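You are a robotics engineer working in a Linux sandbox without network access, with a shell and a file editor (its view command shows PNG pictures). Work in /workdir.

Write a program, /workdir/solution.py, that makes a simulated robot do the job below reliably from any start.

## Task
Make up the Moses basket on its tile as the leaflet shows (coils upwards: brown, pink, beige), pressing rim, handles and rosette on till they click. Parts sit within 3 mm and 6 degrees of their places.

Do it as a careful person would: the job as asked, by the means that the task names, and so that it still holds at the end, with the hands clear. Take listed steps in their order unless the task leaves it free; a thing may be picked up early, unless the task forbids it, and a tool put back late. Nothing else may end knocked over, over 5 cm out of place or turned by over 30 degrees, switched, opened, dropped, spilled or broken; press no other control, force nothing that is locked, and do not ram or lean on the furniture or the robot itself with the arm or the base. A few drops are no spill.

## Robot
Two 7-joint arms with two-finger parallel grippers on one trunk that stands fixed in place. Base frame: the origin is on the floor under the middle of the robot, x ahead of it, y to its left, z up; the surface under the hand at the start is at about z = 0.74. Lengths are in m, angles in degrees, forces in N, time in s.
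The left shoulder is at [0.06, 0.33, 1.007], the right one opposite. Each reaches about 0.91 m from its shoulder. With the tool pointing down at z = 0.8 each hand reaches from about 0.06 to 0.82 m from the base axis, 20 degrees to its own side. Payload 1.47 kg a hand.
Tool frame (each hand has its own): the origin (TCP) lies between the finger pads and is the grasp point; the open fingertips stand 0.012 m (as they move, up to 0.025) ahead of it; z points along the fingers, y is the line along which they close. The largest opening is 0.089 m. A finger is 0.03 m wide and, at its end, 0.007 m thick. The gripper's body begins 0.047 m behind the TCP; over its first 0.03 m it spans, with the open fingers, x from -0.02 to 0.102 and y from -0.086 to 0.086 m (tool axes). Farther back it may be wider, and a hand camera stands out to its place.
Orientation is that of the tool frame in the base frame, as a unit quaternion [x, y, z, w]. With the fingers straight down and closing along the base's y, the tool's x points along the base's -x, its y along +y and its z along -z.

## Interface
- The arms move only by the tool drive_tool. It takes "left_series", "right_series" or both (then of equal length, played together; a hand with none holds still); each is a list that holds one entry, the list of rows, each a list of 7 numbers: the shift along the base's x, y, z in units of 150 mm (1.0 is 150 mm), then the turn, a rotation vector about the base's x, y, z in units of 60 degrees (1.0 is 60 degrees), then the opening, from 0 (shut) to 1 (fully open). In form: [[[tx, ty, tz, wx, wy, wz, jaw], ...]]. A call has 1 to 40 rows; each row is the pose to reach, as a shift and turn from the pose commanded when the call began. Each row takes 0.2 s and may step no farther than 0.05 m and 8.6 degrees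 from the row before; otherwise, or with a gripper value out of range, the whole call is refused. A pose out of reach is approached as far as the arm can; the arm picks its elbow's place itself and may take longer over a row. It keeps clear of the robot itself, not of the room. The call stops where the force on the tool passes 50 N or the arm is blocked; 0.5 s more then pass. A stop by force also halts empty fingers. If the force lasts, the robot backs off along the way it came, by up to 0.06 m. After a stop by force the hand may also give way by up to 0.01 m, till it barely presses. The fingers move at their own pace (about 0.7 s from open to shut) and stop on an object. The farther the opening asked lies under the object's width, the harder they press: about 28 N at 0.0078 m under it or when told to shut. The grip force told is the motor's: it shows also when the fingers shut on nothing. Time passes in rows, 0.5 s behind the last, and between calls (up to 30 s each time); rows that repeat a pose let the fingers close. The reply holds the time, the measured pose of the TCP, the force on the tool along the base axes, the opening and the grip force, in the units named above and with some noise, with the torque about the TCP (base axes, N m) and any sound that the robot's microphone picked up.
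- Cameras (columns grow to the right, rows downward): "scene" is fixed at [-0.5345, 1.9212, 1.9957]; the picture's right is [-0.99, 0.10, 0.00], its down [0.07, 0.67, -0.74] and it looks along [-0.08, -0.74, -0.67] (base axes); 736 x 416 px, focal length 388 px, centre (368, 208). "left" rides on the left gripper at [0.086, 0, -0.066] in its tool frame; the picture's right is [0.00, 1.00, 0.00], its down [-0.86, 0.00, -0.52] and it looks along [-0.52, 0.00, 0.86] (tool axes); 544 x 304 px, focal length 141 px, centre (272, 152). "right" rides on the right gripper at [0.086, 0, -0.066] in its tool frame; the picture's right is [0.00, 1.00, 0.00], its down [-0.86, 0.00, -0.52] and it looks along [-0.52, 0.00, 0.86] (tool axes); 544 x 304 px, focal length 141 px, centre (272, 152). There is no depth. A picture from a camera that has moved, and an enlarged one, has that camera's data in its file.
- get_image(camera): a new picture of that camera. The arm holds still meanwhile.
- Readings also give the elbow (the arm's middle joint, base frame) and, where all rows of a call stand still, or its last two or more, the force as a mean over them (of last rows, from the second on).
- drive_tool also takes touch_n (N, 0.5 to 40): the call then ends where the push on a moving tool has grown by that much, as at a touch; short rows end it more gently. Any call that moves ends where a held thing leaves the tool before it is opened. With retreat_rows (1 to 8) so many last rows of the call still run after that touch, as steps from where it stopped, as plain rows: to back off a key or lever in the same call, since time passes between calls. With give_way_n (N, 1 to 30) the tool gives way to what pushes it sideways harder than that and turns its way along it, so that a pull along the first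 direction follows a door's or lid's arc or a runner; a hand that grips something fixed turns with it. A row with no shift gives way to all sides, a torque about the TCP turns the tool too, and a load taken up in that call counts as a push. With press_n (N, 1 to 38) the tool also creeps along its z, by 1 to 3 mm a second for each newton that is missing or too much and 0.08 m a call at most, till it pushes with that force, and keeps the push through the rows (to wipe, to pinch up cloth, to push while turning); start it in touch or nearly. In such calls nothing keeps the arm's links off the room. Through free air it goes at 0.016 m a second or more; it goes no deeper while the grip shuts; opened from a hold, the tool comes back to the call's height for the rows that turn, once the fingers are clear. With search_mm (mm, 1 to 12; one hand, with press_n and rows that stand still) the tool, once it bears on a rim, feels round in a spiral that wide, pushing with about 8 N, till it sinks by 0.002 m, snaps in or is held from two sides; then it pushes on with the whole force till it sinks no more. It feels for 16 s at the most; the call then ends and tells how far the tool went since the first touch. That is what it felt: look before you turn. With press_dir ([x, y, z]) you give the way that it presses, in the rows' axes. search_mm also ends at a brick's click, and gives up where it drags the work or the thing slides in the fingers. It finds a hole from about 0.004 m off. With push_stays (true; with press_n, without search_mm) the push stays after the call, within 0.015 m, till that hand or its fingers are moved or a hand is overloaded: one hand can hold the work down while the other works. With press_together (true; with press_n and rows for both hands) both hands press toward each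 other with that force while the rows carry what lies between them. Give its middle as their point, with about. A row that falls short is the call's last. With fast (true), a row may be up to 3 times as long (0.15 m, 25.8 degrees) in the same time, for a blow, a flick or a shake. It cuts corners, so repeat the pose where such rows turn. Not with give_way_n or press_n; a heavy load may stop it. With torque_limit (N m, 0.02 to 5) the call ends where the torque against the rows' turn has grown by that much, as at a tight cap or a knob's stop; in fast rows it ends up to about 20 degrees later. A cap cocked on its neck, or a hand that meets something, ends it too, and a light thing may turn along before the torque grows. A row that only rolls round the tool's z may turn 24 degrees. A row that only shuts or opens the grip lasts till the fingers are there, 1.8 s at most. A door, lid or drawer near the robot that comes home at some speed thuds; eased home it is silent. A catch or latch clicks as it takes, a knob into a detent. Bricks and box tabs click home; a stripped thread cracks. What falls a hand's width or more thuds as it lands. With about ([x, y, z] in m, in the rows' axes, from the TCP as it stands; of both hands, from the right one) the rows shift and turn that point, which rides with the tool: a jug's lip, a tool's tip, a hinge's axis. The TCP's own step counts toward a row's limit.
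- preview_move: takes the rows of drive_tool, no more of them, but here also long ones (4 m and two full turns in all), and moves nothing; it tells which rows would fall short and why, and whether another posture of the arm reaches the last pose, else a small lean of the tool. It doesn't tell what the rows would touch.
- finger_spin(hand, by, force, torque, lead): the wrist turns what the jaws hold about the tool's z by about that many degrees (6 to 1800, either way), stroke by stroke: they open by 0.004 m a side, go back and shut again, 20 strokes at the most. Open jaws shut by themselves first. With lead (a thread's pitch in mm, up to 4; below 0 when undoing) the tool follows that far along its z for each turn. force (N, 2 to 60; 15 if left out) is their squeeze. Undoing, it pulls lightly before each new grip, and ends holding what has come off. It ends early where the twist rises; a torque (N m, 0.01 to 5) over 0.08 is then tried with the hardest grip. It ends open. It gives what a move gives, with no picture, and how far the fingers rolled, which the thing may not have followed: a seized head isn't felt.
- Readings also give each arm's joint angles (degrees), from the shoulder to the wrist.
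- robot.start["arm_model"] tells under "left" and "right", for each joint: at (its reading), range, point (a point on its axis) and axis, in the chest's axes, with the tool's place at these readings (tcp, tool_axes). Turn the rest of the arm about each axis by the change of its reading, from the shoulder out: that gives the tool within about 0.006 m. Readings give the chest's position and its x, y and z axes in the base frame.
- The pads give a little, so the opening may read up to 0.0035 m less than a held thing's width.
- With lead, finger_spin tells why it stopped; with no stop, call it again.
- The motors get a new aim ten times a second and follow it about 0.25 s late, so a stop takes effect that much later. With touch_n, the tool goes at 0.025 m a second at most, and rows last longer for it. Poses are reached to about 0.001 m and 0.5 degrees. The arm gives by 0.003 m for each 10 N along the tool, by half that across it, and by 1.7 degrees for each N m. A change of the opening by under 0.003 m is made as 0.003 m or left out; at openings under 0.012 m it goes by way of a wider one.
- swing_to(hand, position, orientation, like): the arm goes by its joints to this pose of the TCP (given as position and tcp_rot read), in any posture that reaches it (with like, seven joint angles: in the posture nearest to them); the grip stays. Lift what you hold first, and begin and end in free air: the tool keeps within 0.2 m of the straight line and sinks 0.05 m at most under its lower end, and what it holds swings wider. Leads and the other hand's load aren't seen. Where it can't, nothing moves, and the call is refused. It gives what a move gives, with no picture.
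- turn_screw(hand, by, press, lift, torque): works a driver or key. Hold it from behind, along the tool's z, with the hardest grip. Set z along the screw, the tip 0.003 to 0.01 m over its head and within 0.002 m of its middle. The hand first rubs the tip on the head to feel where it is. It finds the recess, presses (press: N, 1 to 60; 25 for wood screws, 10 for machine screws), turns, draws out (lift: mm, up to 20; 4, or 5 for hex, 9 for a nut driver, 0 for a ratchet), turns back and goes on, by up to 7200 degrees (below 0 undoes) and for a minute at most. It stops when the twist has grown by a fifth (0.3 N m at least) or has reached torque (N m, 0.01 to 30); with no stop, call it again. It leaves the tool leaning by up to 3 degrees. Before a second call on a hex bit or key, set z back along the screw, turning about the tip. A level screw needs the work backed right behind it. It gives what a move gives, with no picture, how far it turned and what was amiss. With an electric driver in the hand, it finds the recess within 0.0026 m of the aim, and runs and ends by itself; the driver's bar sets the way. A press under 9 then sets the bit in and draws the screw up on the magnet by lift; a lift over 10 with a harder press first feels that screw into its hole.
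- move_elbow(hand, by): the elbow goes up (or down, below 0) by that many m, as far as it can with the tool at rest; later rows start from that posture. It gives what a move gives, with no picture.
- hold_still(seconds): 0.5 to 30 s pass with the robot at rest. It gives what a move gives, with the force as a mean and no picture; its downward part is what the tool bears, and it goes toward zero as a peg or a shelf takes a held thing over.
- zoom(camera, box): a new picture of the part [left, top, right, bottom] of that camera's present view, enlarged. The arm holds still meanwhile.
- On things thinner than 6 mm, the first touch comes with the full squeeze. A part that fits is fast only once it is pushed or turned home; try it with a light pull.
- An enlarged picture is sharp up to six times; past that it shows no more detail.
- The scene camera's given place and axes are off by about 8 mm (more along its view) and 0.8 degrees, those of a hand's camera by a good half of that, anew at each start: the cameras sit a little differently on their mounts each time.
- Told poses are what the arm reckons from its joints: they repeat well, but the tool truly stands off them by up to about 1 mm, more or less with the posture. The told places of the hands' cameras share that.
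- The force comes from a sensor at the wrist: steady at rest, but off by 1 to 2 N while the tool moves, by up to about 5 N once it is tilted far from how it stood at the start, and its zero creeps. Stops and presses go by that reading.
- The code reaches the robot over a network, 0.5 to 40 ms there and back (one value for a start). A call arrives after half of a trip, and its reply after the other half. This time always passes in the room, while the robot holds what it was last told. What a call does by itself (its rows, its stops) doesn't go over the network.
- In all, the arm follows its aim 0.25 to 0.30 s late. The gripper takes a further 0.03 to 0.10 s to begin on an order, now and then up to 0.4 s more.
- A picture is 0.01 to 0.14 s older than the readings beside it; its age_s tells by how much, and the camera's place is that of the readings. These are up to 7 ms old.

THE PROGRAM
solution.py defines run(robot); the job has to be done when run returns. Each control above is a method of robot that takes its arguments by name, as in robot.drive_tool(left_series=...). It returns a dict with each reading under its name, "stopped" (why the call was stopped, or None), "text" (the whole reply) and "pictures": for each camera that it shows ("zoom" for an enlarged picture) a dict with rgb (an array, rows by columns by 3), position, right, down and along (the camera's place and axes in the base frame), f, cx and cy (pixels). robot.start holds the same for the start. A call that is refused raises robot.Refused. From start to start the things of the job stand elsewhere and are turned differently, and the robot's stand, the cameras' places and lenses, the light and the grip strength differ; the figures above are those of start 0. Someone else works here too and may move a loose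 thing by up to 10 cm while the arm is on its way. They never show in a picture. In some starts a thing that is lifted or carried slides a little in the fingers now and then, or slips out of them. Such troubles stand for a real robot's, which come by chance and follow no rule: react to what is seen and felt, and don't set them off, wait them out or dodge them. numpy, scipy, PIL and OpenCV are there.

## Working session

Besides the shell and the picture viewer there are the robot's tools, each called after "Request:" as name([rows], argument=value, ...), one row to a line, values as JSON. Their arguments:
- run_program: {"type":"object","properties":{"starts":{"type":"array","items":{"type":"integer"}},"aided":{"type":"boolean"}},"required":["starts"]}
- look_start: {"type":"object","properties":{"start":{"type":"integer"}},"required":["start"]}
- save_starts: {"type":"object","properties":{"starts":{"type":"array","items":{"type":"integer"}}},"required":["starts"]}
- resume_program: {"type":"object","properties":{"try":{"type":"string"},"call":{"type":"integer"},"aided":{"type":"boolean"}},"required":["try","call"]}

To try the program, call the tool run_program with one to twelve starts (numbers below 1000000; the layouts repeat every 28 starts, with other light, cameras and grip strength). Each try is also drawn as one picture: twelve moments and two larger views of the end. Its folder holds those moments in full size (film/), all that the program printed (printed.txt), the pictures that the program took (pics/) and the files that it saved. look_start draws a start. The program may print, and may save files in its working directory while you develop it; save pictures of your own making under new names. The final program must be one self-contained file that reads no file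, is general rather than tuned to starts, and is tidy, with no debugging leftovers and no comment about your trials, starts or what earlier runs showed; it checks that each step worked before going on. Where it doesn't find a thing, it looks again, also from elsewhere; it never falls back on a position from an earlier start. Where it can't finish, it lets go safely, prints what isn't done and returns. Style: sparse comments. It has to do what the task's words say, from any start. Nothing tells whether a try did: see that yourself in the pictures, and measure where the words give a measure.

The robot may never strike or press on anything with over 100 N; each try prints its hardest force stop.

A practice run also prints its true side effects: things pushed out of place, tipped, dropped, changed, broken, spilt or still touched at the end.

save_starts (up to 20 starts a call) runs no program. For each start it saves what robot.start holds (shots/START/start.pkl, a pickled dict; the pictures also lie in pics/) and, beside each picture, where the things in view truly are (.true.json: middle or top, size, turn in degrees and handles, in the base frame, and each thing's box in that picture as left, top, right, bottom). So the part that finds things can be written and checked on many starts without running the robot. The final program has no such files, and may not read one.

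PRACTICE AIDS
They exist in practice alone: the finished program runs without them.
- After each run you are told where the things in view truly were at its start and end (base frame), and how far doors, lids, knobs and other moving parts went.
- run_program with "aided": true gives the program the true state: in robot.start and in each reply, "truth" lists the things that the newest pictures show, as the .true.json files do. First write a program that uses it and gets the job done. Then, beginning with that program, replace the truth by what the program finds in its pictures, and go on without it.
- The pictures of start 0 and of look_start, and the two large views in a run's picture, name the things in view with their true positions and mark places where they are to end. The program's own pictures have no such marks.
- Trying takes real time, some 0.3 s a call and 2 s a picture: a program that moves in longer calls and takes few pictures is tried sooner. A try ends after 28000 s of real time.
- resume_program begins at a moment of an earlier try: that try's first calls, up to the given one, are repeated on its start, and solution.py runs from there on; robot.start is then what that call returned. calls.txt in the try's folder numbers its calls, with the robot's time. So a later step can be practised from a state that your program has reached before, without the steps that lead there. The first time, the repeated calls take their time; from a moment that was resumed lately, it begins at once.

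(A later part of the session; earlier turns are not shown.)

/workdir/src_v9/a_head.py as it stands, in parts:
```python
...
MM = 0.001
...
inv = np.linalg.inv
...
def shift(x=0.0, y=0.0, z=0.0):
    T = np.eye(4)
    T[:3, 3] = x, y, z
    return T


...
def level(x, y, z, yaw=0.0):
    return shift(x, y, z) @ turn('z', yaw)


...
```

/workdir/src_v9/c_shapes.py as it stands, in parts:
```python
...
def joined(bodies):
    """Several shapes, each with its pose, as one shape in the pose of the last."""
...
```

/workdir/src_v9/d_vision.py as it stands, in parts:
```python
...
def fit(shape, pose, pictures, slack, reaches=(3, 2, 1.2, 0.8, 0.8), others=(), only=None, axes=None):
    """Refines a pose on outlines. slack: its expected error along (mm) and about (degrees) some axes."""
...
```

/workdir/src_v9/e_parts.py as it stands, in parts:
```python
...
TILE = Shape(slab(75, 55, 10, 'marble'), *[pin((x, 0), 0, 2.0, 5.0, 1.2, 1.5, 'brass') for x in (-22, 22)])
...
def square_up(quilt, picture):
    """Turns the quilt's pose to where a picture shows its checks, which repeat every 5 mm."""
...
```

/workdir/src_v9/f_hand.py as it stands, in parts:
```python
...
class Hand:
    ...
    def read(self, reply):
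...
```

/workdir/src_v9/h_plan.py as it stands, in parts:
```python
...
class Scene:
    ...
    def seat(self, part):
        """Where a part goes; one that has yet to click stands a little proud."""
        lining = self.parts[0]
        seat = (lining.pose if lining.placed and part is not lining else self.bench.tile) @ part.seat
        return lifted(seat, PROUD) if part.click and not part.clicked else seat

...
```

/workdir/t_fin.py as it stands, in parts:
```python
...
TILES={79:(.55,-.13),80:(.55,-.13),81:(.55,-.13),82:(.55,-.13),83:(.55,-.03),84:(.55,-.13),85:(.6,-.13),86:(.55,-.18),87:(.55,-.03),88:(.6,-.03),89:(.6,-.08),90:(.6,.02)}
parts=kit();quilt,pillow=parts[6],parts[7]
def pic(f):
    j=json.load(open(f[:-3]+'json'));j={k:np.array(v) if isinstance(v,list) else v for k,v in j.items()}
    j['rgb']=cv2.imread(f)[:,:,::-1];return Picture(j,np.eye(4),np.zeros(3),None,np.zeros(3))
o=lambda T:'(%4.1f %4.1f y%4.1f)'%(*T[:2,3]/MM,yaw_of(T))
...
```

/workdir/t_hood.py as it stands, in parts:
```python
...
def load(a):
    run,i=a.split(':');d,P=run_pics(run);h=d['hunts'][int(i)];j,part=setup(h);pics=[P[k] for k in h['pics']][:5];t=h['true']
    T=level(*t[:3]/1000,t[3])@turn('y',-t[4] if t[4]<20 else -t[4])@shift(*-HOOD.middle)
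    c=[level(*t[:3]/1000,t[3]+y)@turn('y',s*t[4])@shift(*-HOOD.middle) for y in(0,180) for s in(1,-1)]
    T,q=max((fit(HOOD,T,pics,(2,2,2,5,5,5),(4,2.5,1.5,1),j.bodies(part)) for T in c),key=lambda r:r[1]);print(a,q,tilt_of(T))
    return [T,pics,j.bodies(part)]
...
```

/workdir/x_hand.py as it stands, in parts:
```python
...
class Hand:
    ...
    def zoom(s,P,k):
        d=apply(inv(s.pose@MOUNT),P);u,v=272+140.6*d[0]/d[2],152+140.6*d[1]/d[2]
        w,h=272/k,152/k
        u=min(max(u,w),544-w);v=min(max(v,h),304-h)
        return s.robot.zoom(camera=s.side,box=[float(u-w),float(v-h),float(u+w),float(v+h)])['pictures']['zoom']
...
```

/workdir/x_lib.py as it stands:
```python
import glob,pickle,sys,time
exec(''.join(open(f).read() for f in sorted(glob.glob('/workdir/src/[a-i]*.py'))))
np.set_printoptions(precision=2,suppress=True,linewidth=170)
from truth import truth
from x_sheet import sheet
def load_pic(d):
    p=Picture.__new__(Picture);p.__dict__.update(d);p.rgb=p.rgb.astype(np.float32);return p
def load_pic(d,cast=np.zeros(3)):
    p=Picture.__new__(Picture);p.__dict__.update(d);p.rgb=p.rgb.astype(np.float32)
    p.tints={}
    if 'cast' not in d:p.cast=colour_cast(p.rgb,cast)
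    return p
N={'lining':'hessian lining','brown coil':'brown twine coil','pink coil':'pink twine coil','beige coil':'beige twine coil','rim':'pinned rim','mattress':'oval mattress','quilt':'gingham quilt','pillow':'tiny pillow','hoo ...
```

```bash
cd /workdir && cat > t_fin2.py <<'E'
exec(open('t_fin.py').read().split("for s in map")[0])
B=sys.argv[1]
for s in map(int,sys.argv[2:]):
    fs=sorted(glob.glob(f'runs/{B}_start{s}/pics/*zoom.png'),key=lambda f:int(f.split('/')[-1].split('_')[0]))
    t0=level(*TILES[s],0.759,-90);p=pic(fs[-2])
    allb=lambda t,but=():[(q.shape,t@q.seat) for q in parts if q not in but]
    qt,T=max(((r[1],r[0]) for dx in(-4,0,4) for dy in(-4,0,4) for t in[shift(dx*MM,dy*MM)@t0] for r in[fit(TILE,t,[p],(5,5,4,.01,.01,2),(8,5,3,2,1.2,.8),allb(t),('marble',))]),key=lambda r:r[0])
    p.camera=t0@inv(T)@p.camera
    sh,P=joined([(q.shape,t0@q.seat) for q in parts[:5]])
    R,qb=fit(sh,P,[p],(2,2,.01,.01,.01,2),others=allb(t0,parts[:5]));b=R@inv(P)@t0
    a=fit(quilt.shape,b@quilt.seat,[p],(2,2,.02,.05,.05,3),others=allb(b,[quilt]))[0]
    a,qq=fit(quilt.shape,square_up(a,p),[p],(2,2,.02,.05,.05,.05),others=allb(b,[quilt]))
    ps=shift(-27*MM-pillow.seat[0,3])@pillow.seat
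    c,qp=fit(pillow.shape,b@ps,[p],(2,2,.02,.05,.05,3),others=allb(b,[pillow]))
    print(s,'tile q%.2f basket-tile'%qt,o(inv(t0)@b),'q%.2f | quilt-basket'%qb,o(inv(b@quilt.seat)@a),'-tile',o(inv(t0@quilt.seat)@a),'q%.2f | pillow-basket'%qq,o(inv(b@ps)@c),'-tile',o(inv(t0@ps)@c),'q%.2f'%qp)
E
python t_fin2.py 046 $(seq 79 90)
```

```text
79 tile q0.99 basket-tile ( 0.3  0.3 y-2.1) q0.89 | quilt-basket ( 0.9 -0.6 y-0.3) -tile ( 1.2 -0.6 y-2.3) q0.75 | pillow-basket ( 0.4 -1.1 y-0.5) -tile ( 0.7  0.2 y-2.5) q0.63
80 tile q0.98 basket-tile ( 0.9  0.3 y 1.3) q0.93 | quilt-basket ( 0.7 -0.7 y-0.9) -tile ( 1.7 -0.2 y 0.4) q0.80 | pillow-basket (-0.4  0.7 y 0.4) -tile ( 0.5  0.3 y 1.7) q0.63
81 tile q1.00 basket-tile (-0.1  0.5 y 0.4) q0.96 | quilt-basket ( 1.3 -0.7 y 0.1) -tile ( 1.2 -0.2 y 0.4) q0.72 | pillow-basket (-0.5 -0.0 y-0.3) -tile (-0.6  0.3 y 0.1) q0.65
82 tile q0.98 basket-tile ( 0.8  0.5 y-0.2) q0.93 | quilt-basket ( 1.1 -0.0 y 0.3) -tile ( 1.9  0.4 y 0.1) q0.75 | pillow-basket ( 0.3 -0.5 y 0.3) -tile ( 1.1  0.1 y 0.1) q0.85
83 tile q1.00 basket-tile ( 0.5  0.9 y-0.9) q0.88 | quilt-basket (-0.1  0.1 y-0.3) -tile ( 0.4  0.9 y-1.1) q0.74 | pillow-basket ( 0.2  0.0 y-0.3) -tile ( 0.7  1.3 y-1.2) q0.66
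84 tile q1.00 basket-tile (-0.1 -0.3 y-0.4) q0.96 | quilt-basket (-1.5  0.4 y 0.8) -tile (-1.6  0.0 y 0.4) q0.66 | pillow-basket (-0.2 -0.4 y-0.7) -tile (-0.4 -0.5 y-1.1) q0.68
85 tile q1.00 basket-tile (-0.4 -0.0 y 1.9) q0.89 | quilt-basket (-0.4  0.2 y 0.3) -tile (-0.7  0.5 y 2.2) q0.67 | pillow-basket (-0.1  0.5 y-0.5) -tile (-0.5 -0.4 y 1.4) q0.71
86 tile q1.00 basket-tile ( 0.5  0.0 y-0.1) q0.93 | quilt-basket ( 0.8 -0.5 y-0.5) -tile ( 1.3 -0.5 y-0.5) q0.71 | pillow-basket ( 0.2  0.5 y 0.4) -tile ( 0.7  0.6 y 0.4) q0.72
87 tile q1.00 basket-tile ( 0.7 -0.1 y-0.5) q0.94 | quilt-basket ( 0.6 -1.2 y-0.2) -tile ( 1.3 -1.5 y-0.8) q0.68 | pillow-basket ( 0.1 -0.9 y 0.2) -tile ( 0.8 -0.8 y-0.4) q0.61
88 tile q1.00 basket-tile ( 0.6 -0.2 y-2.3) q0.91 | quilt-basket ( 0.8 -0.7 y-0.0) -tile ( 1.4 -1.3 y-2.3) q0.70 | pillow-basket (-0.1 -1.1 y 1.4) -tile ( 0.5 -0.2 y-0.9) q0.66
89 tile q1.00 basket-tile (-0.0  0.1 y 0.7) q0.97 | quilt-basket (-0.8  1.0 y 0.6) -tile (-0.8  1.3 y 1.3) q0.69 | pillow-basket (-0.3 -0.4 y 0.6) -tile (-0.3 -0.6 y 1.3) q0.63
90 tile q1.00 basket-tile ( 0.4 -0.7 y-1.8) q0.94 | quilt-basket ( 1.2 -1.0 y 1.8) -tile ( 1.5 -2.1 y 0.0) q0.73 | pillow-basket (-0.1 -1.0 y 0.3) -tile ( 0.3 -0.9 y-1.5) q0.75
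```

```bash
cd /workdir && cat > t_hunts46.py <<'E'
import glob,json,cv2,numpy as np
ims=[]
for s in range(79,91):
    fs=sorted(glob.glob(f'runs/046_start{s}/pics/*zoom.png'),key=lambda f:int(f.split('/')[-1].split('_')[0]))
    J=[json.load(open(f[:-3]+'json')) for f in fs];n=[int(f.split('/')[-1].split('_')[0]) for f in fs]
    wide=[215<j['f']<275 for j in J];i=21;found=[]
    while i<len(fs):
        k=i
        while k<len(fs) and wide[k]:k+=1
        if k-i>=3:
            found.append((n[i],k-i));im=cv2.imread(fs[i+1])[32:272,112:432];im=cv2.resize(im,(400,300),interpolation=cv2.INTER_CUBIC)
            cv2.putText(im,f'{s} #{n[i]}',(6,22),0,0.7,(0,255,255),2);ims.append(im)
        i=max(k,i+1)
    print(s,found)
ims+=[ims[0]*0]*(-len(ims)%5)
cv2.imwrite('pics/h046.png',np.vstack([np.hstack(ims[i:i+5]) for i in range(0,len(ims),5)]))
E
python t_hunts46.py
```

```text
79 [(166, 5), (478, 5), (526, 15), (599, 15), (672, 15), (728, 5), (946, 5), (974, 5), (1002, 5)]
80 [(146, 3), (181, 3), (216, 3), (239, 3), (528, 5)]
81 [(424, 5), (515, 5), (590, 5)]
82 [(169, 3), (185, 5), (239, 3), (274, 3), (697, 5)]
83 [(270, 5)]
84 [(162, 5), (590, 5)]
85 [(223, 5)]
86 []
87 []
88 [(271, 5), (347, 5), (460, 5)]
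89 [(144, 3), (201, 5), (254, 3)]
90 [(144, 3), (217, 3)]
```

View /workdir/pics/h046.png

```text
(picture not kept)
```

```bash
cd /workdir && cat > t_prev46.py <<'E'
import glob,json,cv2,numpy as np
ims=[]
for s,k in [(79,478),(79,946),(80,528),(81,424),(81,515),(81,590),(82,697),(83,270),(84,590),(88,271),(88,347),(88,460)]:
    fs=sorted(glob.glob(f'runs/046_start{s}/pics/*zoom.png'),key=lambda f:int(f.split('/')[-1].split('_')[0]))
    n=[int(f.split('/')[-1].split('_')[0]) for f in fs];i=n.index(k)
    im=cv2.resize(cv2.imread(fs[i-1]),(435,243));cv2.putText(im,f'{s} #{n[i-1]} (search #{k})',(6,20),0,0.6,(0,255,255),2);ims.append(im)
cv2.imwrite('pics/p046.png',np.vstack([np.hstack(ims[i:i+4]) for i in range(0,12,4)]))
E
python t_prev46.py
```

```text
(no output)
```

View /workdir/pics/p046.png

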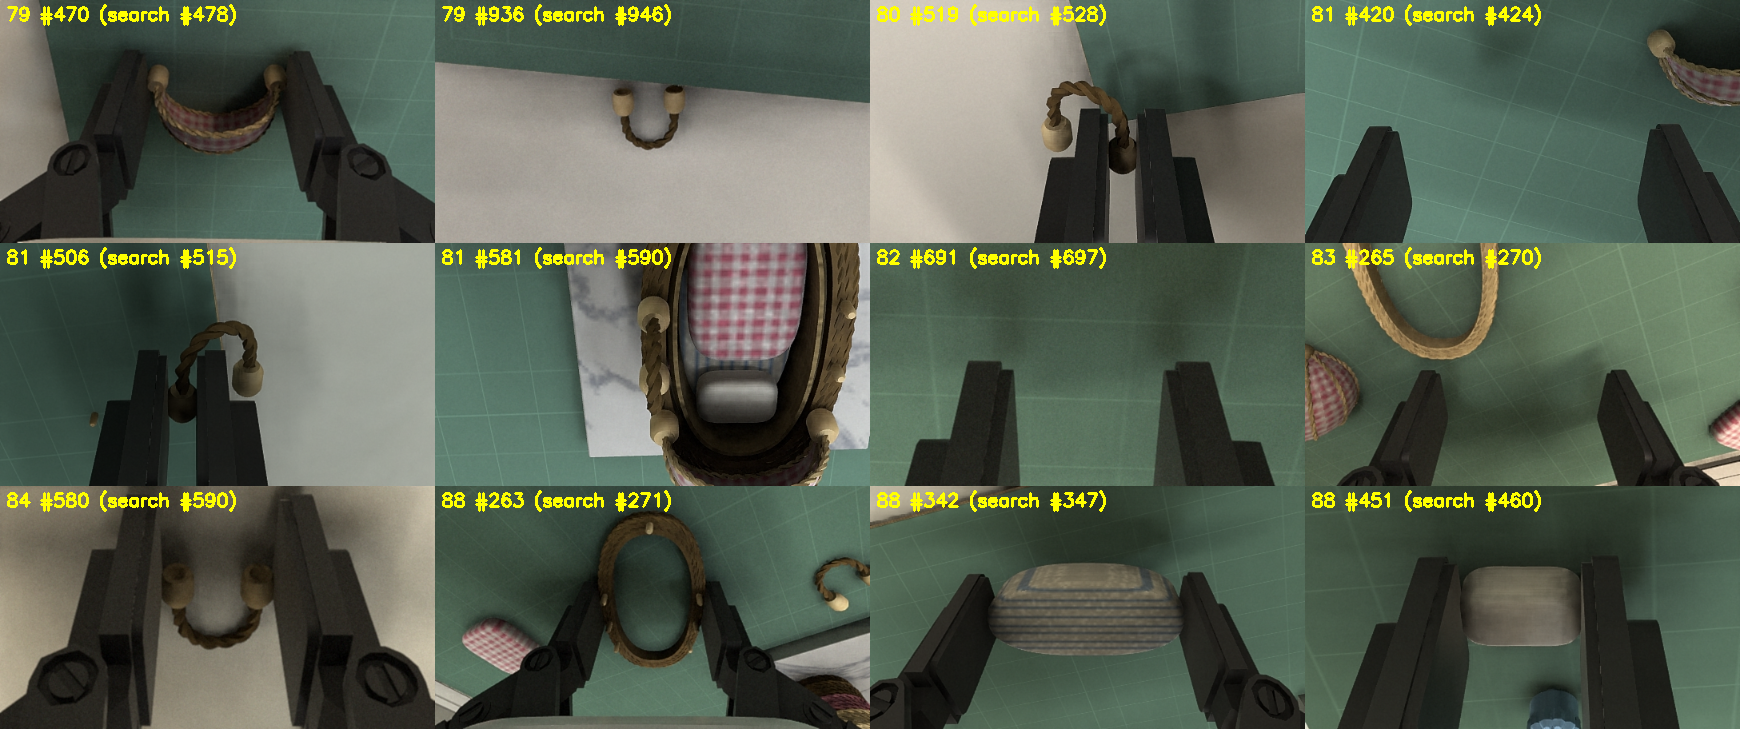

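```bash
cd /workdir && cmp solution.py runs/046_start90/solution.py && echo "solution.py is the tried file"
```

```text
solution.py is the tried file
```

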